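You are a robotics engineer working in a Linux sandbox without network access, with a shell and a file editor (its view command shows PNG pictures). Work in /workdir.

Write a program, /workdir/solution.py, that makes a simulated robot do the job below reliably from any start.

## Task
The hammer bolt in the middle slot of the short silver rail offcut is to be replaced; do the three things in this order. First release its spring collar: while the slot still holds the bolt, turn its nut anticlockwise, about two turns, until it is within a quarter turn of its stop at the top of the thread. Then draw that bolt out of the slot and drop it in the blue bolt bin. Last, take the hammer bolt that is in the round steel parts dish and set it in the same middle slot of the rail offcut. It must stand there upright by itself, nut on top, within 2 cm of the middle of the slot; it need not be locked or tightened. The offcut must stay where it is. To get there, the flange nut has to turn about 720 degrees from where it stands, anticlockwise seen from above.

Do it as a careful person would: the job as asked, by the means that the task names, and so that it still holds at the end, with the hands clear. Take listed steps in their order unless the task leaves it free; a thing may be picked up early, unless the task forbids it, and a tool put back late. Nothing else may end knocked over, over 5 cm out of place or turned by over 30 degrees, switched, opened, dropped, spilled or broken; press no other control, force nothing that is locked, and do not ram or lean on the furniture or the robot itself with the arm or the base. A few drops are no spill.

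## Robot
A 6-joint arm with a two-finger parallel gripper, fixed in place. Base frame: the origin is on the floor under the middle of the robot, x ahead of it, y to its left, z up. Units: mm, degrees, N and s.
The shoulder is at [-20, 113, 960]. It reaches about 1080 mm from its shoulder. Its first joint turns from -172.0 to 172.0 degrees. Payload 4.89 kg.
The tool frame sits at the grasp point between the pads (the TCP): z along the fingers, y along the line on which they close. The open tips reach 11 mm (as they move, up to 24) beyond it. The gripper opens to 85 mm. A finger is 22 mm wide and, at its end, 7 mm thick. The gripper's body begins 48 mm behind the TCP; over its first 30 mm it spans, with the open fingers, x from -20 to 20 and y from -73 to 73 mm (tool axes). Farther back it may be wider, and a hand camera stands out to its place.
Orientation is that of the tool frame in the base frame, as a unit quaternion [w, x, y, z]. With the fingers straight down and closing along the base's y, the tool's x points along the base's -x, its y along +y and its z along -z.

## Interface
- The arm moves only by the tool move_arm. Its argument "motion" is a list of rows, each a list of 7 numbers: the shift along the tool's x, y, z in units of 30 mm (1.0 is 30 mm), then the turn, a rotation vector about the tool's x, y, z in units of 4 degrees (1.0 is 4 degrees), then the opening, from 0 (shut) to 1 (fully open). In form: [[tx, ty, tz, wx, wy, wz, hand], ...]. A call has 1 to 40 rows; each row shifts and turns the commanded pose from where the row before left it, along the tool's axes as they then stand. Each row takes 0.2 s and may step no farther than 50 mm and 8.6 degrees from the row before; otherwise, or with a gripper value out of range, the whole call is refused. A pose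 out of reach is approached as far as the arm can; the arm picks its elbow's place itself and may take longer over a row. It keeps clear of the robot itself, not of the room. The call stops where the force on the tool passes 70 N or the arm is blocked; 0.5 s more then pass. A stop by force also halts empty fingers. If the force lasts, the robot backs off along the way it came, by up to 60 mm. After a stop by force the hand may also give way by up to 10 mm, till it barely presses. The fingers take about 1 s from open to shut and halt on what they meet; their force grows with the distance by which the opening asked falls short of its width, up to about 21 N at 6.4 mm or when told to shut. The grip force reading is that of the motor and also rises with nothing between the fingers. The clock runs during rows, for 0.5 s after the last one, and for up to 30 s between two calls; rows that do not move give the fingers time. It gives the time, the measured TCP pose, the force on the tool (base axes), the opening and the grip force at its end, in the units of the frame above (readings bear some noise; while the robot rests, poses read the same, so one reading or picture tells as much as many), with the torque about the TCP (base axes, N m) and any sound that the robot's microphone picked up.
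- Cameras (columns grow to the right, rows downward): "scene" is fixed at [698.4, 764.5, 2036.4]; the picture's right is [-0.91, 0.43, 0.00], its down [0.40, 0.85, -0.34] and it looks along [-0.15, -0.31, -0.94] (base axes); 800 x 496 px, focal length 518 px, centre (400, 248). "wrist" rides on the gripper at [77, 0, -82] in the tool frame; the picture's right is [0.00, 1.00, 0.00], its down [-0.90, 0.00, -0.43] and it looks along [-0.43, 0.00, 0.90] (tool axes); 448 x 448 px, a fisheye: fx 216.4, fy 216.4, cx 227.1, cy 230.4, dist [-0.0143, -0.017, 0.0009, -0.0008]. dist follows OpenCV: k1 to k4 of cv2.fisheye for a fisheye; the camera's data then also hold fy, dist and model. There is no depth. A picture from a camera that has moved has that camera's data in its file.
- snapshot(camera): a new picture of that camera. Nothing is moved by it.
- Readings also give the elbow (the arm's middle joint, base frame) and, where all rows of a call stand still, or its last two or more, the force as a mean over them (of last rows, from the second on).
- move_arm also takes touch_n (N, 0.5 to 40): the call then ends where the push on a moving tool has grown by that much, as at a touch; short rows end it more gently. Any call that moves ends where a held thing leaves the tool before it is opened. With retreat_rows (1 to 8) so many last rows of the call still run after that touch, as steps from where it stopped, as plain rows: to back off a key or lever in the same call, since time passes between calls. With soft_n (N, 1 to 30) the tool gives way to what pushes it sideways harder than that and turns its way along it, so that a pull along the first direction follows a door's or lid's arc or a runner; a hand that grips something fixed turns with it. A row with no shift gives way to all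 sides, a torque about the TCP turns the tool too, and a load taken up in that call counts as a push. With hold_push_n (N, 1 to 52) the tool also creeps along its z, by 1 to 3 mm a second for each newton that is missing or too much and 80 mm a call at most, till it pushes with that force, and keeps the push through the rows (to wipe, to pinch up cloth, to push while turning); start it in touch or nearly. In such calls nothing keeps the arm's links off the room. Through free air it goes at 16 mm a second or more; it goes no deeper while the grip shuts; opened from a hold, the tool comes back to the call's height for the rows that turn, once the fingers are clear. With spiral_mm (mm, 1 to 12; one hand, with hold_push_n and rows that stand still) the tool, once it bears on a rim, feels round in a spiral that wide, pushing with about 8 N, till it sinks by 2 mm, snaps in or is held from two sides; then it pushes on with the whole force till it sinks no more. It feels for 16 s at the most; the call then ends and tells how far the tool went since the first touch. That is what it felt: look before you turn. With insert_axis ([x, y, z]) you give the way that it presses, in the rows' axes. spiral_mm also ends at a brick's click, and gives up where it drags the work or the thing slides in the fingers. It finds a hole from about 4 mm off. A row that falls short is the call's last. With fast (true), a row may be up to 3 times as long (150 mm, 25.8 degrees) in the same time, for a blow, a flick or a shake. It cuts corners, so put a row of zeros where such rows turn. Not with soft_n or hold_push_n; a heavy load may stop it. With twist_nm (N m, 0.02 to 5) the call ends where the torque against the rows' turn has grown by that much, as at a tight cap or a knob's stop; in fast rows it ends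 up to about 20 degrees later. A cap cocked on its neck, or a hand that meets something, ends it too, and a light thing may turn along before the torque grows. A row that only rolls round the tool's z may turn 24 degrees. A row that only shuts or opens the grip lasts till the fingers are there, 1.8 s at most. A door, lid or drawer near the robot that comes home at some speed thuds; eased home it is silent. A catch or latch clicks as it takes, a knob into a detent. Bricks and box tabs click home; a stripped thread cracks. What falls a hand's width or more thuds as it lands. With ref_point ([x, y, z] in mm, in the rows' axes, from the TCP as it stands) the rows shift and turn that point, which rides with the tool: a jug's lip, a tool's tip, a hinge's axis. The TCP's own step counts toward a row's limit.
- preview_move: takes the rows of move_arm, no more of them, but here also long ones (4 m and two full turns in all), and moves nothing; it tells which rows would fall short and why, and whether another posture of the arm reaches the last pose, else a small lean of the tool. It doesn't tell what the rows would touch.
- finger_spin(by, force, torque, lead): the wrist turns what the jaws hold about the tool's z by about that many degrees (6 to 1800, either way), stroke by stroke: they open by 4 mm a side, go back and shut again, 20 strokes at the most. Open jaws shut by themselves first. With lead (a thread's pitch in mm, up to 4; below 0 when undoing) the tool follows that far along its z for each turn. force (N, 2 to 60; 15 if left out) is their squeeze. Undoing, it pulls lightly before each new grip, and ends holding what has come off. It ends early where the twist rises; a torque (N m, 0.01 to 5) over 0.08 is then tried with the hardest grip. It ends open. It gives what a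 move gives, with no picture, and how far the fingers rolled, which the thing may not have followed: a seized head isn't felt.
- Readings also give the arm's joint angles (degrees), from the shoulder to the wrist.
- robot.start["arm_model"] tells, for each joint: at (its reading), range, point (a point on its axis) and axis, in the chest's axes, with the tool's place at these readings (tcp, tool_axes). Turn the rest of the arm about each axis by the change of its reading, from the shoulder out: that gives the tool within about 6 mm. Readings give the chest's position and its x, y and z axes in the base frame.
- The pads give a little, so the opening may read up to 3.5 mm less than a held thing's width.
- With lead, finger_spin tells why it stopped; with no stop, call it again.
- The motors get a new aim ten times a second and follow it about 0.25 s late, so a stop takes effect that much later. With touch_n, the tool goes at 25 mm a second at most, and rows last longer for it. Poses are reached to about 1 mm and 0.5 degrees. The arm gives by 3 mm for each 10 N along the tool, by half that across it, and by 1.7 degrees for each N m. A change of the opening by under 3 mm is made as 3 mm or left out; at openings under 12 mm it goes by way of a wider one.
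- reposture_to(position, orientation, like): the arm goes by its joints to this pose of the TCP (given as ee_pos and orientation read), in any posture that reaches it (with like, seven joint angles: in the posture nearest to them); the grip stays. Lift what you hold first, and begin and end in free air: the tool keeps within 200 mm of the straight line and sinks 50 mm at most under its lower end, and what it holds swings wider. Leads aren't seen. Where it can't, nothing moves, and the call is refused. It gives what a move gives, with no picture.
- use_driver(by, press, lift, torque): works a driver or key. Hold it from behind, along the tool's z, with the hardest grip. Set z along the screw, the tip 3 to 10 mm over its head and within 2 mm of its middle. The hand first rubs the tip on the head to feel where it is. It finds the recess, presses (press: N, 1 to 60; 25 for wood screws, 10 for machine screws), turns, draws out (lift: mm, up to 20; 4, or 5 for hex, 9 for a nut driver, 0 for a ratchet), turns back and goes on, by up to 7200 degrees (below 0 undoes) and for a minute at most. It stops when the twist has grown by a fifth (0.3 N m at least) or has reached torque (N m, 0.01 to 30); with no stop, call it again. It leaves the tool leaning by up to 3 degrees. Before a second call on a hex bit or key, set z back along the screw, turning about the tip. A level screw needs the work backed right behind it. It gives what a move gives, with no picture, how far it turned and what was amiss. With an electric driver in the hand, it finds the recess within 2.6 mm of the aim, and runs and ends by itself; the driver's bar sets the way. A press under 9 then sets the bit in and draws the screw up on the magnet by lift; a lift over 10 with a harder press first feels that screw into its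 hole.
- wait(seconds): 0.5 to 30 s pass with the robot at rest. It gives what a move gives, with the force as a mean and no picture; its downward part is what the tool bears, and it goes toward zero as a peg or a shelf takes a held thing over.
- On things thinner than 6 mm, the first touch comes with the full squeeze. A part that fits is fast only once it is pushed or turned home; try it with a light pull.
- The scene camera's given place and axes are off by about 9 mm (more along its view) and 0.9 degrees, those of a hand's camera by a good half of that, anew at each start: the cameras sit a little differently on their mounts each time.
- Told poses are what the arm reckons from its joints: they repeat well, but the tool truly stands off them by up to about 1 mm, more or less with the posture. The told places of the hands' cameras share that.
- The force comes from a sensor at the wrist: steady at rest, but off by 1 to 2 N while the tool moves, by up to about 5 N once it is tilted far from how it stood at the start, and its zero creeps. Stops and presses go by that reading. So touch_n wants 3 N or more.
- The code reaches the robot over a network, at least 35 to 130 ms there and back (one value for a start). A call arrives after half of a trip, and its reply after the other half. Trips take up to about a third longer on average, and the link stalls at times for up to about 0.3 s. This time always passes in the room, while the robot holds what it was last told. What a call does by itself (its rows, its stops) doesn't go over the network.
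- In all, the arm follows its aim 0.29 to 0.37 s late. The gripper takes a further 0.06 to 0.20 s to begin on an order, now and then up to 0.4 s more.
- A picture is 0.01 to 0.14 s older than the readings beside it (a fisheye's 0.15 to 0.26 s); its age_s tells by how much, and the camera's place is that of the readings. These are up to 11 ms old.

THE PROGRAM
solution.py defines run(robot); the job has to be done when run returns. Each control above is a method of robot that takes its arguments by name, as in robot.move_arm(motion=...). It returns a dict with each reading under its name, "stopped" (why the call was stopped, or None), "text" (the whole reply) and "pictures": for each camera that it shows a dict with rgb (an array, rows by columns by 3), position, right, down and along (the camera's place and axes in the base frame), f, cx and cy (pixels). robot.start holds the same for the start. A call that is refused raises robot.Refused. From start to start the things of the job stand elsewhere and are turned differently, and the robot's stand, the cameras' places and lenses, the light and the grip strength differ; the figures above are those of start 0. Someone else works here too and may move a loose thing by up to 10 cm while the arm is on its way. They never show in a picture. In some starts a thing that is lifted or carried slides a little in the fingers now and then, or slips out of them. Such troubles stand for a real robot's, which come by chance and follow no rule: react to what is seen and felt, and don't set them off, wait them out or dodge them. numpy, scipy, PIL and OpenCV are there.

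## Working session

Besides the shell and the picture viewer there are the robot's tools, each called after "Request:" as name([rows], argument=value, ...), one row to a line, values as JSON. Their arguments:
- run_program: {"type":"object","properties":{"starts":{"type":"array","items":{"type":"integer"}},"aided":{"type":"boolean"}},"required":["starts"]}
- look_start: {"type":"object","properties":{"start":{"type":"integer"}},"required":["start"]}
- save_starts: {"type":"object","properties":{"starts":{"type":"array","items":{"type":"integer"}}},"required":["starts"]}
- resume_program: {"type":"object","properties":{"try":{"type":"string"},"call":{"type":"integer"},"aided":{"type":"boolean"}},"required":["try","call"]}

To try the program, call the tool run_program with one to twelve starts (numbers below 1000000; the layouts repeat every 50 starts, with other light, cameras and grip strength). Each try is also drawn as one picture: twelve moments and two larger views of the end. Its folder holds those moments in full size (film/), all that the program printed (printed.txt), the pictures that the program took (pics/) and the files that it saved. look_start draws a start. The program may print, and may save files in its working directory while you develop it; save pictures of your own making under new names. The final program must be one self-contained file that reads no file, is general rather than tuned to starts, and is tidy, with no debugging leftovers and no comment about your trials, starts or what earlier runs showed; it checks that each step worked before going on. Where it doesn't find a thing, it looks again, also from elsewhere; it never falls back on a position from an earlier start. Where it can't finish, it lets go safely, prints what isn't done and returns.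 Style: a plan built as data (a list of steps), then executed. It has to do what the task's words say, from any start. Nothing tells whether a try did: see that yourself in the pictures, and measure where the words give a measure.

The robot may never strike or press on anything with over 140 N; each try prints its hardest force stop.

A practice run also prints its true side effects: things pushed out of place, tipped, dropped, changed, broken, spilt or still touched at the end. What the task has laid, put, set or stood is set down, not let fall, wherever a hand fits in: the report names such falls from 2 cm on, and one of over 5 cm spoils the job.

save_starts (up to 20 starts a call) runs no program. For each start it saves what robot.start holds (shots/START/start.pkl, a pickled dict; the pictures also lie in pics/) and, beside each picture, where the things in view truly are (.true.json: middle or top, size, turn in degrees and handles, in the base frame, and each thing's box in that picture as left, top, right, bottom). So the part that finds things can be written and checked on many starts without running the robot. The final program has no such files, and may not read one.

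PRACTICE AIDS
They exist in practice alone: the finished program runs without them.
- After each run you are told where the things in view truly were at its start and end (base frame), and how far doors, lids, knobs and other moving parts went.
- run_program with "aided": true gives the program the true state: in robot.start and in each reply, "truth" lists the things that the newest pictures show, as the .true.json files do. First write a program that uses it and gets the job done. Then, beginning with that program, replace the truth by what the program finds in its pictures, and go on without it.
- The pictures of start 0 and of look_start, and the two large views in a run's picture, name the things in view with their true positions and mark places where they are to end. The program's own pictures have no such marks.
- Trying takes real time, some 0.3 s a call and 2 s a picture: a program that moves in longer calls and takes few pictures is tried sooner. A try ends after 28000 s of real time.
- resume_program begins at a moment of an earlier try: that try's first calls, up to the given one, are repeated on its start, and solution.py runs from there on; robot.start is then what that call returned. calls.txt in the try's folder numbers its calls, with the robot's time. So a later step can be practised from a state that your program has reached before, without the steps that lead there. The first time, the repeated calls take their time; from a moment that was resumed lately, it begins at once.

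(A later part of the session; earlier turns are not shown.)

Request:
run_program(starts=[5,10,12,13,16,17,18,19,20,21], aided=true)

```text
start 5: the program ran to its end; ended at 69 s after 53 calls; force stops 0; side effects: none; picture: runs/011_start5/film.png
truly, at the start (base frame, mm): flange nut middle [777.0, 302.0, 975.0], turned to 720.0 degrees (shut 0.0, open 3703.0); hammer bolt middle [777.0, 302.0, 965.0], turned 97.0 degrees; bolt bin middle [911.0, -220.0, 912.0], turned -119.0 degrees; rail offcut middle [777.0, 302.0, 900.0], turned 97.0 degrees
truly, at the end (base frame, mm): flange nut middle [992.0, -225.0, 885.0], turned to 719.7 degrees (shut 0.0, open 3703.0); hammer bolt middle [988.0, -219.0, 877.0], turned 35.0 degrees; bolt bin middle [911.0, -220.0, 912.0], turned -119.0 degrees; hammer bolt middle [777.0, 300.0, 965.0], turned 95.0 degrees; rail offcut middle [777.0, 302.0, 900.0], turned 97.0 degrees; flange nut middle [777.0, 300.0, 979.0], turned to 0.0 degrees (shut 0.0, open 3703.0); sprung washer middle [777.0, 300.0, 953.0], slid to -0.0 (shut 0.0, open 18.0); slotted rail middle [984.0, 502.0, 900.0], turned -45.0 degrees; steel parts dish middle [643.0, -21.0, 871.0], turned -45.0 degrees; angle connector middle [805.0, 703.0, 916.0], turned -45.0 degrees
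truly, parts that move: flange nut turns from 0 (shut) to 3703 (open) degrees: 720 at the start, 720 to 720 on the way, 720 at the end; flange nut turns from 0 (shut) to 3703 (open) degrees: 720 at the start, 720 to 720 on the way, 720 at the end; sprung washer slides from 0 (shut) to 18 (open) mm: -0 at the start, -0 to -0 on the way, -0 at the end; flange nut turns from 0 (shut) to 3703 (open) degrees: 0 at the start, 0 to 0 on the way, 0 at the end; flange nut turns from 0 (shut) to 3703 (open) degrees: 720 at the start, 720 to 720 on the way, 720 at the end; flange nut turns from 0 (shut) to 3703 (open) degrees: 720 at the start, 720 to 720 on the way, 720 at the end; flange nut turns from 0 (shut) to 3703 (open) degrees: 720 at the start, 720 to 720 on the way, 720 at the end; flange nut turns from 0 (shut) to 3703 (open) degrees: 719.7 at the start, 719.7 to 719.7 on the way, 719.7 at the end
rail_high 6.1 [ -0.   2. 166.  84.  50.] 0 
old 13.1 [-0. -1. 18.  0. 26.] 0 
bin1 20.5 [-1. -0. 19. -8. 26.] 0 
bin2 22.6 [ -1.  -1.  24. -11.  25.] 0 
bin4 26.8 [  1.  -1.  25. -12.  26.] 8 
new 47.8 [ 0. -0. 20.  0. 25.] 1 
over2 58.6 [ 1. -0. 24. -2. 25.] 0 
in 65.6 [ 2. -0. 24. -2. 25.] 0 stopped in row 10: the force on the tool chan
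depth 3.4

start 10: the program ran to its end; ended at 58 s after 50 calls; force stops 0; side effects: none; picture: runs/011_start10/film.png
truly, at the start (base frame, mm): flange nut middle [672.0, 497.0, 975.0], turned to 720.0 degrees (shut 0.0, open 3703.0); hammer bolt middle [672.0, 497.0, 965.0], turned -27.0 degrees; bolt bin middle [556.0, -6.0, 912.0], turned 49.0 degrees; hammer bolt middle [396.0, 226.0, 890.0], turned -45.0 degrees; rail offcut middle [672.0, 497.0, 900.0], turned -27.0 degrees
truly, at the end (base frame, mm): flange nut middle [556.0, -6.0, 890.0], turned to 719.7 degrees (shut 0.0, open 3703.0); hammer bolt middle [556.0, -6.0, 880.0], turned -37.0 degrees; bolt bin middle [556.0, -6.0, 913.0], turned 49.0 degrees; hammer bolt middle [672.0, 497.0, 965.0], turned -28.0 degrees; rail offcut middle [672.0, 497.0, 900.0], turned -27.0 degrees; flange nut middle [672.0, 497.0, 979.0], turned to 0.0 degrees (shut 0.0, open 3703.0); sprung washer middle [672.0, 497.0, 953.0], slid to -0.0 (shut 0.0, open 18.0); slotted rail middle [736.0, 749.0, 900.0], turned -45.0 degrees; marker pen middle [827.0, 205.0, 859.0], turned -20.0 degrees; short bracket middle [955.0, 276.0, 856.0], turned 25.0 degrees; ring spanner middle [777.0, 136.0, 854.0], turned -33.0 degrees; steel parts dish middle [396.0, 226.0, 871.0], turned -45.0 degrees
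truly, parts that move: flange nut turns from 0 (shut) to 3703 (open) degrees: 720 at the start, 720 to 720 on the way, 720 at the end; flange nut turns from 0 (shut) to 3703 (open) degrees: 720 at the start, 720 to 720 on the way, 720 at the end; sprung washer slides from 0 (shut) to 18 (open) mm: -0 at the start, -0 to -0 on the way, -0 at the end; flange nut turns from 0 (shut) to 3703 (open) degrees: 0 at the start, 0 to 0 on the way, -0 at the end; flange nut turns from 0 (shut) to 3703 (open) degrees: 720 at the start, 720 to 720 on the way, 720 at the end; flange nut turns from 0 (shut) to 3703 (open) degrees: 719.9 at the start, 719.9 to 719.9 on the way, 719.9 at the end; flange nut turns from 0 (shut) to 3703 (open) degrees: 719.9 at the start, 719.9 to 719.9 on the way, 719.9 at the end; flange nut turns from 0 (shut) to 3703 (open) degrees: 719.9 at the start, 719.9 to 719.9 on the way, 719.9 at the end
rail_high 4.5 [ -1.  -0. 164. -56.  50.] 0 
old 10.4 [-1. -0. 17. -0. 26.] 0 
bin3 19.7 [-1.  0. 17. -6. 26.] 0 
bin4 21.4 [-1. -0. 17. -8. 26.] 0 
new 40.5 [ 0.  0. 21. -0. 25.] 0 
in 54.9 [ 1. -0. 22.  0. 25.] 0 stopped in row 13: the force on the tool chan
depth 1.1

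start 12: the program ran to its end; ended at 61 s after 50 calls; force stops 0; side effects: none; picture: runs/011_start12/film.png
truly, at the start (base frame, mm): flange nut middle [839.0, 174.0, 975.0], turned to 720.0 degrees (shut 0.0, open 3703.0); hammer bolt middle [839.0, 174.0, 965.0], turned -50.0 degrees; bolt bin middle [884.0, -251.0, 912.0], turned -29.0 degrees; hammer bolt middle [643.0, -21.0, 890.0], turned -45.0 degrees; rail offcut middle [839.0, 174.0, 900.0], turned -50.0 degrees
truly, at the end (base frame, mm): flange nut middle [885.0, -251.0, 890.0], turned to 719.9 degrees (shut 0.0, open 3703.0); bolt bin middle [884.0, -251.0, 912.0], turned -29.0 degrees; hammer bolt middle [839.0, 174.0, 965.0], turned -51.0 degrees; rail offcut middle [839.0, 174.0, 900.0], turned -50.0 degrees; flange nut middle [839.0, 174.0, 979.0], turned to 0.0 degrees (shut 0.0, open 3703.0); sprung washer middle [839.0, 174.0, 953.0], slid to -0.0 (shut 0.0, open 18.0); steel parts dish middle [643.0, -21.0, 871.0], turned -45.0 degrees; marker pen middle [1075.0, -42.0, 859.0], turned -20.0 degrees; slotted rail middle [984.0, 502.0, 900.0], turned -45.0 degrees; ring spanner middle [1025.0, -111.0, 854.0], turned -33.0 degrees; short bracket middle [1202.0, 29.0, 856.0], turned 25.0 degrees
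truly, parts that move: flange nut turns from 0 (shut) to 3703 (open) degrees: 720 at the start, 720 to 720 on the way, 720 at the end; flange nut turns from 0 (shut) to 3703 (open) degrees: 720 at the start, 720 to 720 on the way, 720 at the end; sprung washer slides from 0 (shut) to 18 (open) mm: -0 at the start, -0 to -0 on the way, -0 at the end; flange nut turns from 0 (shut) to 3703 (open) degrees: 0 at the start, 0 to 0 on the way, -0 at the end; flange nut turns from 0 (shut) to 3703 (open) degrees: 720 at the start, 720 to 720 on the way, 720 at the end; flange nut turns from 0 (shut) to 3703 (open) degrees: 720 at the start, 720 to 720 on the way, 720 at the end; flange nut turns from 0 (shut) to 3703 (open) degrees: 720 at the start, 720 to 720 on the way, 720 at the end; flange nut turns from 0 (shut) to 3703 (open) degrees: 720 at the start, 720 to 720 on the way, 720 at the end
rail_high 4.6 [ -1.  -0. 165. -53.  50.] 0 
old 10.8 [ 0.  0. 18. -0. 26.] 0 
bin4 22.6 [-0.  0. 18. -7. 26.] 4 
new 43.2 [-0. -0. 21. -0. 25.] 0 
up2 47.9 [-0.  0. 23. -1. 25.] 0 
in 58.1 [ 0.  0. 23. -1. 25.] 0 stopped in row 13: the force on the tool chan
depth 2.7

start 13: the program ran to its end; ended at 59 s after 52 calls; force stops 0; side effects: none; picture: runs/011_start13/film.png
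truly, at the start (base frame, mm): flange nut middle [456.0, 617.0, 975.0], turned to 720.0 degrees (shut 0.0, open 3703.0); hammer bolt middle [456.0, 617.0, 965.0], turned -7.0 degrees; bolt bin middle [988.0, 400.0, 912.0], turned -155.0 degrees; hammer bolt middle [470.0, 390.0, 890.0], turned 0.0 degrees; rail offcut middle [456.0, 617.0, 900.0], turned -7.0 degrees
truly, at the end (base frame, mm): flange nut middle [1068.0, 354.0, 865.0], turned to 720.0 degrees (shut 0.0, open 3703.0); hammer bolt middle [1060.0, 348.0, 868.0], turned -39.0 degrees; bolt bin middle [990.0, 401.0, 912.0], turned -155.0 degrees; hammer bolt middle [455.0, 617.0, 965.0], turned -7.0 degrees; rail offcut middle [456.0, 617.0, 900.0], turned -7.0 degrees; flange nut middle [455.0, 617.0, 979.0], turned to 0.0 degrees (shut 0.0, open 3703.0); sprung washer middle [455.0, 617.0, 953.0], slid to -0.0 (shut 0.0, open 18.0); steel parts dish middle [470.0, 390.0, 871.0], turned 0.0 degrees; marker pen middle [790.0, 680.0, 859.0], turned 25.0 degrees; ring spanner middle [803.0, 596.0, 854.0], turned 12.0 degrees; slotted rail middle [341.0, 1000.0, 900.0], turned 0.0 degrees
truly, parts that move: flange nut turns from 0 (shut) to 3703 (open) degrees: 720 at the start, 720 to 720 on the way, 720 at the end; flange nut turns from 0 (shut) to 3703 (open) degrees: 720 at the start, 720 to 720 on the way, 720 at the end; sprung washer slides from 0 (shut) to 18 (open) mm: -0 at the start, -0 to -0 on the way, -0 at the end; flange nut turns from 0 (shut) to 3703 (open) degrees: 0 at the start, 0 to 0 on the way, -0 at the end; flange nut turns from 0 (shut) to 3703 (open) degrees: 720 at the start, 720 to 720 on the way, 720 at the end; flange nut turns from 0 (shut) to 3703 (open) degrees: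 720 at the start, 720 to 720 on the way, 720 at the end; flange nut turns from 0 (shut) to 3703 (open) degrees: 720 at the start, 720 to 720 on the way, 720 at the end; flange nut turns from 0 (shut) to 3703 (open) degrees: 720 at the start, 720 to 720 on the way, 720 at the end
rail_high 3.9 [ -1.  -1. 165. -54.  50.] 0 
old 9.6 [-0.  0. 17. -0. 26.] 0 
new 43.1 [-0.  0. 21. -0. 25.] 0 
in 56.5 [ 0. -0. 21. -0. 25.] 0 stopped in row 13: the force on the tool chan
depth 0.7

start 16: the program ran to its end; ended at 58 s after 50 calls; force stops 0; side effects: none; picture: runs/011_start16/film.png
truly, at the start (base frame, mm): flange nut middle [207.0, 658.0, 975.0], turned to 720.0 degrees (shut 0.0, open 3703.0); hammer bolt middle [207.0, 658.0, 965.0], turned 75.0 degrees; bolt bin middle [912.0, 463.0, 912.0], turned 172.0 degrees; rail offcut middle [207.0, 658.0, 900.0], turned 75.0 degrees; sprung washer middle [207.0, 658.0, 953.0], slid to -0.0 (shut 0.0, open 18.0)
truly, at the end (base frame, mm): flange nut middle [910.0, 371.0, 866.0], turned to 720.0 degrees (shut 0.0, open 3703.0); hammer bolt middle [920.0, 369.0, 868.0], turned -103.0 degrees; bolt bin middle [910.0, 463.0, 912.0], turned 172.0 degrees; hammer bolt middle [207.0, 659.0, 965.0], turned 75.0 degrees; rail offcut middle [207.0, 658.0, 900.0], turned 75.0 degrees; flange nut middle [207.0, 659.0, 979.0], turned to 0.0 degrees (shut 0.0, open 3703.0); sprung washer middle [207.0, 659.0, 953.0], slid to -0.0 (shut 0.0, open 18.0); steel parts dish middle [420.0, 440.0, 871.0], turned 0.0 degrees; slotted rail middle [291.0, 1050.0, 900.0], turned 0.0 degrees
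truly, parts that move: flange nut turns from 0 (shut) to 3703 (open) degrees: 720 at the start, 720 to 720 on the way, 720 at the end; sprung washer slides from 0 (shut) to 18 (open) mm: -0 at the start, -0 to -0 on the way, -0 at the end; flange nut turns from 0 (shut) to 3703 (open) degrees: 720 at the start, 720 to 720 on the way, 720 at the end; flange nut turns from 0 (shut) to 3703 (open) degrees: 0 at the start, 0 to 0 on the way, 0 at the end; flange nut turns from 0 (shut) to 3703 (open) degrees: 720 at the start, 720 to 720 on the way, 720 at the end; flange nut turns from 0 (shut) to 3703 (open) degrees: 720 at the start, 720 to 720 on the way, 720 at the end; flange nut turns from 0 (shut) to 3703 (open) degrees: 720 at the start, 720 to 720 on the way, 720 at the end; flange nut turns from 0 (shut) to 3703 (open) degrees: 720 at the start, 720 to 720 on the way, 720 at the end
rail_high 2.9 [ -1.   0. 165.   9.  50.] 0 
old 8.1 [-0.  1. 18. -0. 26.] 0 
new 42.1 [ 0.  1. 20.  0. 25.] 1 
in 55.0 [-0.  1. 20. -0. 25.] 0 stopped in row 5: the force on the tool chang
depth 10.8

start 17: the program ran to its end; ended at 56 s after 50 calls; force stops 0; side effects: none; picture: runs/011_start17/film.png
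truly, at the start (base frame, mm): flange nut middle [478.0, 675.0, 975.0], turned to 720.0 degrees (shut 0.0, open 3703.0); hammer bolt middle [478.0, 675.0, 965.0], turned -137.0 degrees; bolt bin middle [878.0, 383.0, 912.0], turned -126.0 degrees; hammer bolt middle [420.0, 390.0, 890.0], turned 0.0 degrees; rail offcut middle [478.0, 675.0, 900.0], turned -137.0 degrees
truly, at the end (base frame, mm): flange nut middle [920.0, 418.0, 865.0], turned to 720.0 degrees (shut 0.0, open 3703.0); hammer bolt middle [913.0, 412.0, 868.0], turned 108.0 degrees; bolt bin middle [878.0, 383.0, 912.0], turned -126.0 degrees; hammer bolt middle [478.0, 674.0, 965.0], turned 44.0 degrees; rail offcut middle [478.0, 675.0, 900.0], turned -137.0 degrees; flange nut middle [478.0, 674.0, 979.0], turned to 0.0 degrees (shut 0.0, open 3703.0); sprung washer middle [478.0, 674.0, 953.0], slid to -0.0 (shut 0.0, open 18.0); marker pen middle [740.0, 680.0, 859.0], turned 25.0 degrees; steel parts dish middle [420.0, 390.0, 871.0], turned 0.0 degrees; ring spanner middle [753.0, 596.0, 854.0], turned 12.0 degrees; short bracket middle [780.0, 820.0, 856.0], turned 70.0 degrees; slotted rail middle [291.0, 1000.0, 900.0], turned 0.0 degrees
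truly, parts that move: flange nut turns from 0 (shut) to 3703 (open) degrees: 720 at the start, 720 to 720 on the way, 720 at the end; flange nut turns from 0 (shut) to 3703 (open) degrees: 720 at the start, 720 to 720 on the way, 720 at the end; sprung washer slides from 0 (shut) to 18 (open) mm: -0 at the start, -0 to -0 on the way, -0 at the end; flange nut turns from 0 (shut) to 3703 (open) degrees: 0 at the start, 0 to 0 on the way, -0 at the end; flange nut turns from 0 (shut) to 3703 (open) degrees: 720 at the start, 720 to 720 on the way, 720 at the end; flange nut turns from 0 (shut) to 3703 (open) degrees: 720 at the start, 720 to 720 on the way, 720 at the end; flange nut turns from 0 (shut) to 3703 (open) degrees: 720 at the start, 720 to 720 on the way, 720 at the end; flange nut turns from 0 (shut) to 3703 (open) degrees: 720 at the start, 720 to 720 on the way, 720 at the end
rail_high 4.5 [  1.   0. 165.  -5.  50.] 0 
old 9.5 [ 1. -1. 18. -0. 26.] 0 
new 41.0 [ 1.  0. 20.  0. 25.] 0 
lift 42.6 [ 0. -1. 25. -2. 25.] 0 
in 53.0 [ 1. -0. 25. -2. 25.] 0 stopped in row 4: the force on the tool chang
depth 15.0

start 18: the program ran to its end; ended at 61 s after 50 calls; force stops 0; side effects: none; picture: runs/011_start18/film.png
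truly, at the start (base frame, mm): flange nut middle [148.0, 789.0, 975.0], turned to 720.0 degrees (shut 0.0, open 3703.0); hammer bolt middle [148.0, 789.0, 965.0], turned -10.0 degrees; bolt bin middle [725.0, 513.0, 912.0], turned 85.0 degrees; rail offcut middle [148.0, 789.0, 900.0], turned -10.0 degrees
truly, at the end (base frame, mm): flange nut middle [725.0, 513.0, 890.0], turned to 720.0 degrees (shut 0.0, open 3703.0); bolt bin middle [725.0, 513.0, 912.0], turned 85.0 degrees; hammer bolt middle [148.0, 790.0, 965.0], turned -10.0 degrees; rail offcut middle [148.0, 789.0, 900.0], turned -10.0 degrees; flange nut middle [148.0, 790.0, 979.0], turned to 0.0 degrees (shut 0.0, open 3703.0); sprung washer middle [148.0, 790.0, 953.0], slid to -0.0 (shut 0.0, open 18.0); slotted rail middle [241.0, 1100.0, 900.0], turned 0.0 degrees; angle connector middle [-27.0, 1116.0, 916.0], turned 0.0 degrees; steel parts dish middle [370.0, 490.0, 871.0], turned 0.0 degrees
truly, parts that move: flange nut turns from 0 (shut) to 3703 (open) degrees: 720 at the start, 720 to 720 on the way, 720 at the end; flange nut turns from 0 (shut) to 3703 (open) degrees: 720 at the start, 720 to 720 on the way, 720 at the end; sprung washer slides from 0 (shut) to 18 (open) mm: -0 at the start, -0 to -0 on the way, -0 at the end; flange nut turns from 0 (shut) to 3703 (open) degrees: 0 at the start, 0 to 0 on the way, 0 at the end; flange nut turns from 0 (shut) to 3703 (open) degrees: 720 at the start, 720 to 720 on the way, 720 at the end; flange nut turns from 0 (shut) to 3703 (open) degrees: 720 at the start, 720 to 720 on the way, 720 at the end; flange nut turns from 0 (shut) to 3703 (open) degrees: 720 at the start, 720 to 720 on the way, 720 at the end; flange nut turns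 from 0 (shut) to 3703 (open) degrees: 720 at the start, 720 to 720 on the way, 720 at the end
rail_high 3.1 [ -1.   1. 165. -84.  50.] 0 
old 10.8 [ 0.  0. 18. -0. 26.] 0 
in 58.0 [ 0.  0. 20. -0. 25.] 0 stopped in row 14: the force on the tool chan
depth -0.3

start 19: the program ran to its end; ended at 59 s after 50 calls; force stops 0; side effects: none; picture: runs/011_start19/film.png
truly, at the start (base frame, mm): flange nut middle [125.0, 641.0, 975.0], turned to 720.0 degrees (shut 0.0, open 3703.0); hammer bolt middle [125.0, 641.0, 965.0], turned -149.0 degrees; bolt bin middle [729.0, 347.0, 912.0], turned 95.0 degrees; rail offcut middle [125.0, 641.0, 900.0], turned -149.0 degrees; flange nut middle [370.0, 390.0, 904.0], turned to 0.0 degrees (shut 0.0, open 3703.0); sprung washer middle [370.0, 390.0, 878.0], slid to -0.0 (shut 0.0, open 18.0)
truly, at the end (base frame, mm): flange nut middle [733.0, 346.0, 890.0], turned to 720.0 degrees (shut 0.0, open 3703.0); bolt bin middle [729.0, 347.0, 912.0], turned 95.0 degrees; hammer bolt middle [125.0, 642.0, 965.0], turned 30.0 degrees; rail offcut middle [125.0, 641.0, 900.0], turned -149.0 degrees; flange nut middle [125.0, 642.0, 979.0], turned to 0.0 degrees (shut 0.0, open 3703.0); sprung washer middle [125.0, 642.0, 953.0], slid to -0.0 (shut 0.0, open 18.0); steel parts dish middle [370.0, 390.0, 871.0], turned 0.0 degrees; slotted rail middle [241.0, 1000.0, 900.0], turned 0.0 degrees; angle connector middle [-27.0, 1016.0, 916.0], turned 0.0 degrees
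truly, parts that move: flange nut turns from 0 (shut) to 3703 (open) degrees: 720 at the start, 720 to 720 on the way, 720 at the end; flange nut turns from 0 (shut) to 3703 (open) degrees: 0 at the start, 0 to 0 on the way, -0 at the end; sprung washer slides from 0 (shut) to 18 (open) mm: -0 at the start, -0 to -0 on the way, -0 at the end; flange nut turns from 0 (shut) to 3703 (open) degrees: 720 at the start, 720 to 720 on the way, 720 at the end; flange nut turns from 0 (shut) to 3703 (open) degrees: 720 at the start, 720 to 720 on the way, 720 at the end; flange nut turns from 0 (shut) to 3703 (open) degrees: 720 at the start, 720 to 720 on the way, 720 at the end; flange nut turns from 0 (shut) to 3703 (open) degrees: 720 at the start, 720 to 720 on the way, 720 at the end; flange nut turns from 0 (shut) to 3703 (open) degrees: 720 at the start, 720 to 720 on the way, 720 at the end
rail_high 3.2 [  0.  -1. 164. -41.  50.] 0 
old 8.8 [-0. -0. 17.  0. 26.] 0 
new 41.1 [-0. -0. 21. -0. 25.] 0 
in 55.6 [-0.  0. 20.  0. 25.] 0 stopped in row 13: the force on the tool chan
depth 0.0

start 20: the program ran to its end; ended at 62 s after 50 calls; force stops 0; side effects: none; picture: runs/011_start20/film.png
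truly, at the start (base frame, mm): flange nut middle [331.0, 771.0, 975.0], turned to 720.0 degrees (shut 0.0, open 3703.0); hammer bolt middle [331.0, 771.0, 965.0], turned 80.0 degrees; bolt bin middle [885.0, 447.0, 912.0], turned -83.0 degrees; rail offcut middle [331.0, 771.0, 900.0], turned 80.0 degrees
truly, at the end (base frame, mm): flange nut middle [974.0, 498.0, 865.0], turned to 720.3 degrees (shut 0.0, open 3703.0); hammer bolt middle [964.0, 494.0, 868.0], turned -92.0 degrees; bolt bin middle [888.0, 448.0, 912.0], turned -83.0 degrees; hammer bolt middle [330.0, 772.0, 965.0], turned 80.0 degrees; rail offcut middle [331.0, 771.0, 900.0], turned 80.0 degrees; flange nut middle [330.0, 772.0, 979.0], turned to 0.0 degrees (shut 0.0, open 3703.0); sprung washer middle [330.0, 772.0, 953.0], slid to -0.0 (shut 0.0, open 18.0); slotted rail middle [291.0, 1050.0, 900.0], turned 0.0 degrees; steel parts dish middle [420.0, 440.0, 871.0], turned 0.0 degrees; marker pen middle [740.0, 730.0, 859.0], turned 25.0 degrees
truly, parts that move: flange nut turns from 0 (shut) to 3703 (open) degrees: 720 at the start, 720 to 720.3 on the way, 720.3 at the end; flange nut turns from 0 (shut) to 3703 (open) degrees: 720 at the start, 720 to 720 on the way, 720 at the end; sprung washer slides from 0 (shut) to 18 (open) mm: -0 at the start, -0 to -0 on the way, -0 at the end; flange nut turns from 0 (shut) to 3703 (open) degrees: 0 at the start, 0 to 0 on the way, -0 at the end; flange nut turns from 0 (shut) to 3703 (open) degrees: 720 at the start, 720 to 720 on the way, 720 at the end; flange nut turns from 0 (shut) to 3703 (open) degrees: 720 at the start, 720 to 720 on the way, 720 at the end; flange nut turns from 0 (shut) to 3703 (open) degrees: 720 at the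 start, 720 to 720 on the way, 720 at the end; flange nut turns from 0 (shut) to 3703 (open) degrees: 720 at the start, 720 to 720 on the way, 720 at the end
rail_high 4.0 [ 11.  -1. 164.  19.  50.] 0 
old 9.3 [ 0. -0. 18.  0. 26.] 0 
bin3 19.6 [ 0. -1. 18.  8. 26.] 6 
new 43.4 [-0. -0. 22. -0. 25.] 0 
in 58.5 [-1.  0. 22.  0. 25.] 0 stopped in row 14: the force on the tool chan
depth 1.3

start 21: the program ran to its end; ended at 61 s after 50 calls; force stops 0; side effects: none; picture: runs/011_start21/film.png
truly, at the start (base frame, mm): flange nut middle [732.0, 393.0, 975.0], turned to 720.0 degrees (shut 0.0, open 3703.0); hammer bolt middle [732.0, 393.0, 965.0], turned -116.0 degrees; bolt bin middle [735.0, -172.0, 912.0], turned -155.0 degrees; hammer bolt middle [573.0, 50.0, 890.0], turned -45.0 degrees; rail offcut middle [732.0, 393.0, 900.0], turned -116.0 degrees; flange nut middle [573.0, 50.0, 904.0], turned to 0.0 degrees (shut 0.0, open 3703.0); sprung washer middle [573.0, 50.0, 878.0], slid to -0.0 (shut 0.0, open 18.0)
truly, at the end (base frame, mm): flange nut middle [735.0, -172.0, 890.0], turned to 720.0 degrees (shut 0.0, open 3703.0); hammer bolt middle [735.0, -172.0, 880.0], turned 155.0 degrees; bolt bin middle [735.0, -172.0, 913.0], turned -155.0 degrees; hammer bolt middle [732.0, 393.0, 965.0], turned 64.0 degrees; rail offcut middle [732.0, 393.0, 900.0], turned -116.0 degrees; flange nut middle [732.0, 393.0, 979.0], turned to 0.0 degrees (shut 0.0, open 3703.0); sprung washer middle [732.0, 393.0, 953.0], slid to -0.0 (shut 0.0, open 18.0); slotted rail middle [913.0, 572.0, 900.0], turned -45.0 degrees; angle connector middle [734.0, 773.0, 916.0], turned -45.0 degrees; steel parts dish middle [573.0, 50.0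, 871.0], turned -45.0 degrees
truly, parts that move: flange nut turns from 0 (shut) to 3703 (open) degrees: 720 at the start, 720 to 720 on the way, 720 at the end; flange nut turns from 0 (shut) to 3703 (open) degrees: 0 at the start, 0 to 0 on the way, -0 at the end; sprung washer slides from 0 (shut) to 18 (open) mm: -0 at the start, -0 to -0 on the way, -0 at the end; flange nut turns from 0 (shut) to 3703 (open) degrees: 720 at the start, 720 to 720 on the way, 720 at the end; flange nut turns from 0 (shut) to 3703 (open) degrees: 720 at the start, 720 to 720 on the way, 720 at the end; flange nut turns from 0 (shut) to 3703 (open) degrees: 720 at the start, 720 to 720 on the way, 720 at the end; flange nut turns from 0 (shut) to 3703 (open) degrees: 720 at the start, 720 to 720 on the way, 720 at the end; flange nut turns from 0 (shut) to 3703 (open) degrees: 720 at the start, 720 to 720 on the way, 720 at the end
rail_high 4.7 [ -0.  -0. 166.  44.  50.] 0 
old 10.4 [-0.  0. 18. -0. 26.] 0 
new 42.5 [ 0.  0. 21.  0. 25.] 0 
in 57.9 [-0. -0. 21. -0. 25.] 0 stopped in row 13: the force on the tool chan
depth 0.5
```

```bash
cd /workdir && ls -la . src && cat src/a_head.py src/b_arm.py
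```

```text
.:
total 80
drwxr-xr-x  8 agent agent  4096 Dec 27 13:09 .
drwxr-xr-x 22 root  root   4096 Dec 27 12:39 ..
-rw-r--r--  1 agent agent  5916 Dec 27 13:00 aided1.py
-rw-r--r--  1 agent agent  2823 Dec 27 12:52 base.py
-rw-r--r--  1 agent agent  1847 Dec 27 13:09 dev.py
-rw-r--r--  1 agent agent  3190 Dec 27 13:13 exp1.py
-rw-r--r--  1 agent agent   806 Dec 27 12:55 geo.py
-rw-r--r--  1 agent agent   710 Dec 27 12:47 mont.py
drwxr-xr-x  2 agent agent  4096 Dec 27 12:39 pics
-rw-r--r--  1 agent agent  1023 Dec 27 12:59 reach.py
drwxr-xr-x 33 agent agent  4096 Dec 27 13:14 runs
drwxr-xr-x 42 agent agent  4096 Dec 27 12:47 shots
-rw-r--r--  1 agent agent 11904 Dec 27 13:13 solution.py
drwxr-xr-x  2 agent agent  4096 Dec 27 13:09 src
drwxr-xr-x  3 agent agent  4096 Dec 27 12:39 start0
-rw-r--r--  1 agent agent  1320 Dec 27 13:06 trace.py
drwxr-xr-x  2 agent agent  4096 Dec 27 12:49 v

src:
total 20
drwxr-xr-x 2 agent agent 4096 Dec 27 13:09 .
drwxr-xr-x 8 agent agent 4096 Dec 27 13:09 ..
-rw-r--r-- 1 agent agent 1641 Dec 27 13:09 a_head.py
-rw-r--r-- 1 agent agent 5215 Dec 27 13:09 b_arm.py
"""Replace the hammer bolt in the middle slot of the rail offcut.

Lengths are in mm and angles in degrees, in the robot's base frame unless a name says otherwise.
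"""
import cv2
import numpy as np
from scipy import ndimage, optimize
from scipy.spatial.transform import Rotation

UP = np.array([0.0, 0.0, 1.0])


class Trouble(Exception):
    """A step can't be finished."""


# ---------------------------------------------------------------- geometry

def wrap(angle, period=360.0):
    return (angle + period / 2) % period - period / 2


def heading(angle):
    return np.array([np.cos(np.radians(angle)), np.sin(np.radians(angle)), 0.0])


def bearing(vector):
    return float(np.degrees(np.arctan2(vector[1], vector[0])))


def turn(rotvec):
    return Rotation.from_rotvec(rotvec, degrees=True).as_matrix()


def rotvec_of(matrix):
    return Rotation.from_matrix(matrix).as_rotvec(degrees=True)


def at_height(point, z):
    return np.array([point[0], point[1], z], float)


def fingers_down(azimuth, lean=0.0):
    """Tool axes with the camera behind the azimuth and the fingers leaning towards it."""
    return turn(UP * azimuth) @ np.diag([-1.0, 1.0, -1.0]) @ turn([0, -lean, 0])


def swing_to(direction):
    """The shortest turn that takes the vertical to this direction, as a rotation vector."""
    axis = np.cross(UP, direction)
    size = np.linalg.norm(axis)
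    return axis / max(size, 1e-9) * np.degrees(np.arctan2(size, direction[2]))


def split(axes):
    """Tool axes as an azimuth and a swing away from straight down."""
    swing = swing_to(-axes[:, 2])
    return bearing(-(turn(-swing) @ axes)[:, 0]), swing


# ---------------------------------------------------------------- the arm

class Arm:
    """Moves the tool to poses in the base frame and keeps track of the commanded pose."""

    FULL_OPENING = 85.0
    ELBOW_RESERVE = 9.0

    def __init__(self, robot):
        self.robot = robot
        self.reading = robot.start
        self.aim, self.aim_axes = self.place, self.axes
        self.opening = min(self.width, self.FULL_OPENING)
        model = robot.start["arm_model"]
        column, shoulder, _, elbow, wrist, _, flange = np.array(model["point"])
        across, tool_z = np.array(model["axis"][1]), np.array(model["tool_axes"])[:, 2]
        tcp, hinge = np.array(model["tcp"]), np.array(model["axis"][5])
        self.column = column + robot.start["chest position"]
        self.side_offset = (flange - column) @ across
        self.wrist_link = abs((flange - wrist) @ hinge)
        self.hand_length = (tcp - wrist) @ tool_z
        links = (np.cross(elbow - shoulder, across), np.cross(wrist - elbow, across))
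        self.longest_span = sum(map(np.linalg.norm, links)) - self.ELBOW_RESERVE

    @property
    def place(self):
        return np.array(self.reading["ee_pos"], float)

    @property
    def axes(self):
        return Rotation.from_quat(np.roll(self.reading["orientation"], -1)).as_matrix()

    @property
    def width(self):
        return self.reading["gripper_width"]

    def outward(self, place):
        """The azimuth at which the last joint stands in the middle of its range."""
        offset = np.asarray(place, float) - self.column
        return bearing(offset) - np.degrees(np.arcsin(self.side_offset / max(np.hypot(*offset[:2]), 200)))

    def reaches(self, place, axes):
        wrist = place - self.hand_length * axes[:, 2]
        out = heading(self.outward(wrist))
        link = np.cross(axes[:, 2], np.cross(UP, out))
        link *= np.copysign(self.wrist_link, link @ out) / np.linalg.norm(link)
        span = wrist - link - self.column
        return np.hypot(span @ out, span[2]) < self.longest_span

    def within_reach(self, place, axes):
        """These axes, leaned outward as far as is needed to reach the place."""
        hinge = np.cross(heading(self.outward(place)), UP)
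        leaned = [turn(hinge * lean) @ axes for lean in range(0, 60, 2)]
        return next((a for a in leaned if self.reaches(place, a)), leaned[-1])

    def _rows(self, place, axes, step, turn_step):
        (first, swing0), (last, swing1) = split(self.aim_axes), split(axes)
        out0, out1 = self.outward(self.aim), self.outward(place)
        first, last = out0 + wrap(first - out0), out1 + wrap(last - out1)
        angle = np.hypot(last - first, np.linalg.norm(swing1 - swing0))
        count = int(np.ceil(max(1, np.linalg.norm(place - self.aim) / step, angle / turn_step)))
        rows, before = [], self.aim_axes
        for share in np.arange(1, count + 1) / count:
            after = turn(swing0 + share * (swing1 - swing0)) @ fingers_down(first + share * (last - first))
            shift = before.T @ (place - self.aim) / count
            rows.append([*(shift / 30), *(rotvec_of(before.T @ after) / 4)])
            before = after
        return rows

    def _send(self, rows, **options):
        hand = self.opening / self.FULL_OPENING
        for start in range(0, len(rows), 40):
            motion = [[float(v) for v in (*row, hand)] for row in rows[start:start + 40]]
            self.reading = self.robot.move_arm(motion=motion, **options)
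            if self.reading["stopped"]:
                break
        return self.reading["stopped"]

    def move(self, place, axes=None, step=35.0, turn_step=7.5, **options):
        """Goes to the pose in a straight line. Returns why it was stopped, or None."""
        place = np.asarray(place, float)
        axes = self.aim_axes if axes is None else axes
        rest = [] if options else [[0.0] * 6]
        for _ in range(3):
            stopped = self._send(self._rows(place, axes, step, turn_step) + rest, **options)
            askew = np.linalg.norm(rotvec_of(self.axes.T @ axes)) > 1.0
            arrived = not stopped and not askew and np.linalg.norm(self.place - place) < 1.8
            self.aim = place if arrived else self.place
            self.aim_axes = self.axes if askew or "measured one" in (stopped or "") else axes
            if arrived or stopped:
                return stopped
        raise Trouble("the arm can't reach a pose")

    def roll(self, angle, turn_step, **options):
        """Turns the upright tool about its own axis, anticlockwise seen from above."""
        count = int(np.ceil(abs(angle) / turn_step))
        stopped = self._send([[0, 0, 0, 0, 0, -angle / count / 4]] * count, **options)
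        wanted = self.aim_axes @ turn([0, 0, -angle])
        if stopped or np.linalg.norm(rotvec_of(self.axes.T @ wanted)) > 1.0:
            self.aim, wanted = self.place, self.axes
        self.aim_axes = wanted
        return stopped

    def open_to(self, opening):
        self.opening = opening
        self._send([[0.0] * 6])
        return self.width

    def picture(self, camera="wrist"):
        return self.robot.snapshot(camera=camera)["pictures"][camera]
```

```bash
cd /workdir && cat dev.py exp1.py geo.py mont.py
```

```text
import pickle
class Trace:
    def __init__(s,r):
        s.r=r; s.start=r.start; s.Refused=r.Refused; s.f=open('trace.txt','w'); s.n=0; s.log=[]; s.tag=''; s.state={k:v for k,v in r.start.items() if k!='pictures'}; s.truth=r.start.get('truth')
    def note(s,*a): print('#',*a,file=s.f,flush=True)
    def dump(s): pickle.dump(s.log,open('log.pkl','wb'))
    def __getattr__(s,name):
        def call(**k):
            r=getattr(s.r,name)(**k); s.n+=1
            kk={a:b for a,b in k.items() if a!='motion'}
            if 'motion' in k:
                m=np.array(k['motion']); kk['n']=len(m); kk['sum']=(m.sum(0)[:6]*[30,30,30,4,4,4]).round(1).tolist(); kk['h']=round(float(m[-1,6])*85)
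            if 'ee_pos' in r:
                s.state={a:b for a,b in r.items() if a!='pictures'}
                az,sw=split(Rotation.from_quat(np.roll(r['orientation'],-1)).as_matrix())
                known={'stopped','text','t','ee_pos','orientation','ft_force','moment','gripper_width','finger_force','joint angles','elbow',"joints allow a turn about the tool's z of",'chest position','chest axes','truth','pictures','mean force'}
                print(s.n,*kk.values(),'> t',r['t'],r['ee_pos'],'az',round(az,1),'tilt',round(np.linalg.norm(sw),1),'F',r['ft_force'],'Mz',r['moment'][2],'w',r['gripper_width'],r['finger_force'],'j6',r['joint angles'][-1],(r['stopped'] or '')[:50],{a:b for a,b in r.items() if a not in known} or '',file=s.f,flush=True)
            elif name=='snapshot':
                s.truth=r.get('truth')
                s.log.append(dict(tag=s.tag,n=s.n,cam=k['camera'],pic=r['pictures'][k['camera']],state=s.state,truth=s.truth))
                print(s.n,'snap',len(s.log)-1,k['camera'],s.tag,file=s.f,flush=True)
            else: print(s.n,name,kk,r['text'][:200],file=s.f,flush=True)
            return r
        return call
def run(robot):
    r=Trace(robot);a=Arm(r)
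    try: job(r,a)
    except Exception:
        import traceback; print(traceback.format_exc()[-200:])
    r.dump()
LAST=[None]
def held(r,a,tag):
    r.tag=tag;a.picture();B=[t for t in r.truth if t['name']=='hammer bolt']
    for t in r.truth:
        if t['name'] in SEEN and t['name'] in('bolt bin','rail offcut','steel parts dish') and np.linalg.norm(np.subtract(t['centre'],SEEN[t['name']]['centre']))>8: print('MOVED',tag,SEEN[t['name']],t)
        SEEN[t['name']]=t
    if not B: print(tag,'none',a.width);return
    b=min(B,key=lambda t:np.linalg.norm(t['centre']-a.place))
    v=np.r_[a.axes.T@(b['centre']-a.place),wrap(b['yaw']-split(a.axes)[0],180),a.width]
    if LAST[0] is None or np.abs(v-LAST[0]).max()>2 or a.reading['stopped']: print(tag,a.reading['t'],v.round(0),b['tilt'],(a.reading['stopped'] or '')[:45])
    LAST[0]=v
SEEN={}
def carry(r,a,p,R,tag,n=4):
    p0=a.aim.copy();az0,_=split(a.aim_axes);az1,_=split(R);az0=a.outward(p0)+wrap(az0-a.outward(p0));az1=a.outward(p)+wrap(az1-a.outward(p))
    for k in range(1,n+1):
        q=p0+(p-p0)*k/n;a.move(q,a.within_reach(q,fingers_down(az0+(az1-az0)*k/n)));held(r,a,f'{tag}{k}')
def job(r,a):
    T=SEEN;T.update({t['name']:t for t in r.truth})
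    c=np.array(T['rail offcut']['centre']);out=a.outward(c);psi=out+wrap(T['rail offcut']['yaw']-out,180)
    a.opening=50
    p=at_height(c,1130);a.move(p,a.within_reach(p,fingers_down(out)));held(r,a,'rail_high');c=np.array(T['rail offcut']['centre'])
    a.move(at_height(c,1030),fingers_down(psi));a.move(at_height(c,975+DZ),step=10);a.open_to(0);held(r,a,'old')
    a.move(at_height(c,1010+DZ),step=4,touch_n=10);held(r,a,'out')
    carry(r,a,at_height(c,1060),a.aim_axes,'up',1)
    b=at_height(T['bolt bin']['centre'],1060);carry(r,a,b,fingers_down(a.outward(b)),'bin')
    b=at_height(T['bolt bin']['centre'],960);a.move(b,a.within_reach(b,fingers_down(a.outward(b))),step=10,touch_n=8);held(r,a,'binlow')
    a.open_to(50);b[2]=1100;a.move(b,a.within_reach(b,fingers_down(a.outward(b))))
    p=at_height(0.3*b+0.3*c,1200);a.move(p,fingers_down(a.outward(p)));r.tag='search';a.picture();d=[t for t in r.truth+r.start['truth'] if t['centre'][2] in (890,904,871,878) and np.linalg.norm(np.subtract(t['centre'][:2],T['bolt bin']['centre'][:2]))>140]
    d=d[0];out=a.outward(d['centre']);g=out
    a.move(at_height(d['centre'],1080),fingers_down(g));r.tag='dish_high';a.picture();d2=[t for t in r.truth if t['name']=='hammer bolt' and t['centre'][2]==890][0]
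    if d2['centre'][:2]!=d['centre'][:2]: print('SPARE MOVED',d,d2)
    d=d2;g=out+wrap(d['yaw']+HEX-out,180)
    a.move(at_height(d['centre'],950),fingers_down(g));a.move(at_height(d['centre'],904+DZ),step=10);a.open_to(0);held(r,a,'new')
    a.move(at_height(d['centre'],940),step=10);held(r,a,'lift')
    carry(r,a,at_height(d['centre'],1030+DZ),a.aim_axes,'up',2)
    carry(r,a,at_height(c,1030+DZ),fingers_down(psi+HEX),'over',3)
    a.move(at_height(c,993+DZ),step=15);held(r,a,'pre')
    a.move(at_height(c,973+DZ),step=1.5,touch_n=4);held(r,a,'in');print('depth',round(a.place[2]-978.5-DZ,1))
    a.open_to(50);a.move(a.aim+UP*50);r.tag='end';a.picture()
import numpy as np, cv2
def project(c,P):
    d=np.asarray(P,float)-c['position']
    x,y,z=d@c['right'],d@c['down'],d@c['along']
    if c.get('model')=='fisheye':
        r=np.hypot(x,y)+1e-9; t=np.arctan2(r,z); k=c['dist']
        td=t*(1+k[0]*t**2+k[1]*t**4+k[2]*t**6+k[3]*t**8)
        return np.stack([c['cx']+c['f']*td*x/r,c['cy']+c['fy']*td*y/r],-1)
    return np.stack([c['cx']+c['f']*x/z,c['cy']+c['f']*y/z],-1)
def ortho(c,centre,yaw,z,w,h,res):
    u=np.array([np.cos(np.radians(yaw)),np.sin(np.radians(yaw)),0]);v=np.array([-u[1],u[0],0])
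    a=(np.arange(int(w/res))+.5)*res-w/2;b=(np.arange(int(h/res))+.5)*res-h/2
    P=np.array([centre[0],centre[1],z])+a[None,:,None]*u-b[:,None,None]*v
    q=project(c,P).astype(np.float32)
    return cv2.remap(c['rgb'],q[...,0],q[...,1],cv2.INTER_CUBIC)
import sys,cv2,numpy as np
def mont(files,out,cols=3,scale=1.0,labels=None):
    ims=[cv2.imread(f) if isinstance(f,str) else f for f in files]
    ims=[cv2.resize(i,None,fx=scale,fy=scale,interpolation=cv2.INTER_AREA if scale<1 else cv2.INTER_CUBIC) for i in ims]
    h=max(i.shape[0] for i in ims);w=max(i.shape[1] for i in ims)
    rows=(len(ims)+cols-1)//cols
    M=np.zeros((rows*h,cols*w,3),np.uint8)
    for k,i in enumerate(ims):
        if i.ndim==2: i=cv2.cvtColor(i,cv2.COLOR_GRAY2BGR)
        i=i.copy()
        if labels: cv2.putText(i,str(labels[k]),(4,16),cv2.FONT_HERSHEY_SIMPLEX,0.55,(0,0,255),2)
        M[k//cols*h:k//cols*h+i.shape[0],k%cols*w:k%cols*w+i.shape[1]]=i
    cv2.imwrite(out,M)
```

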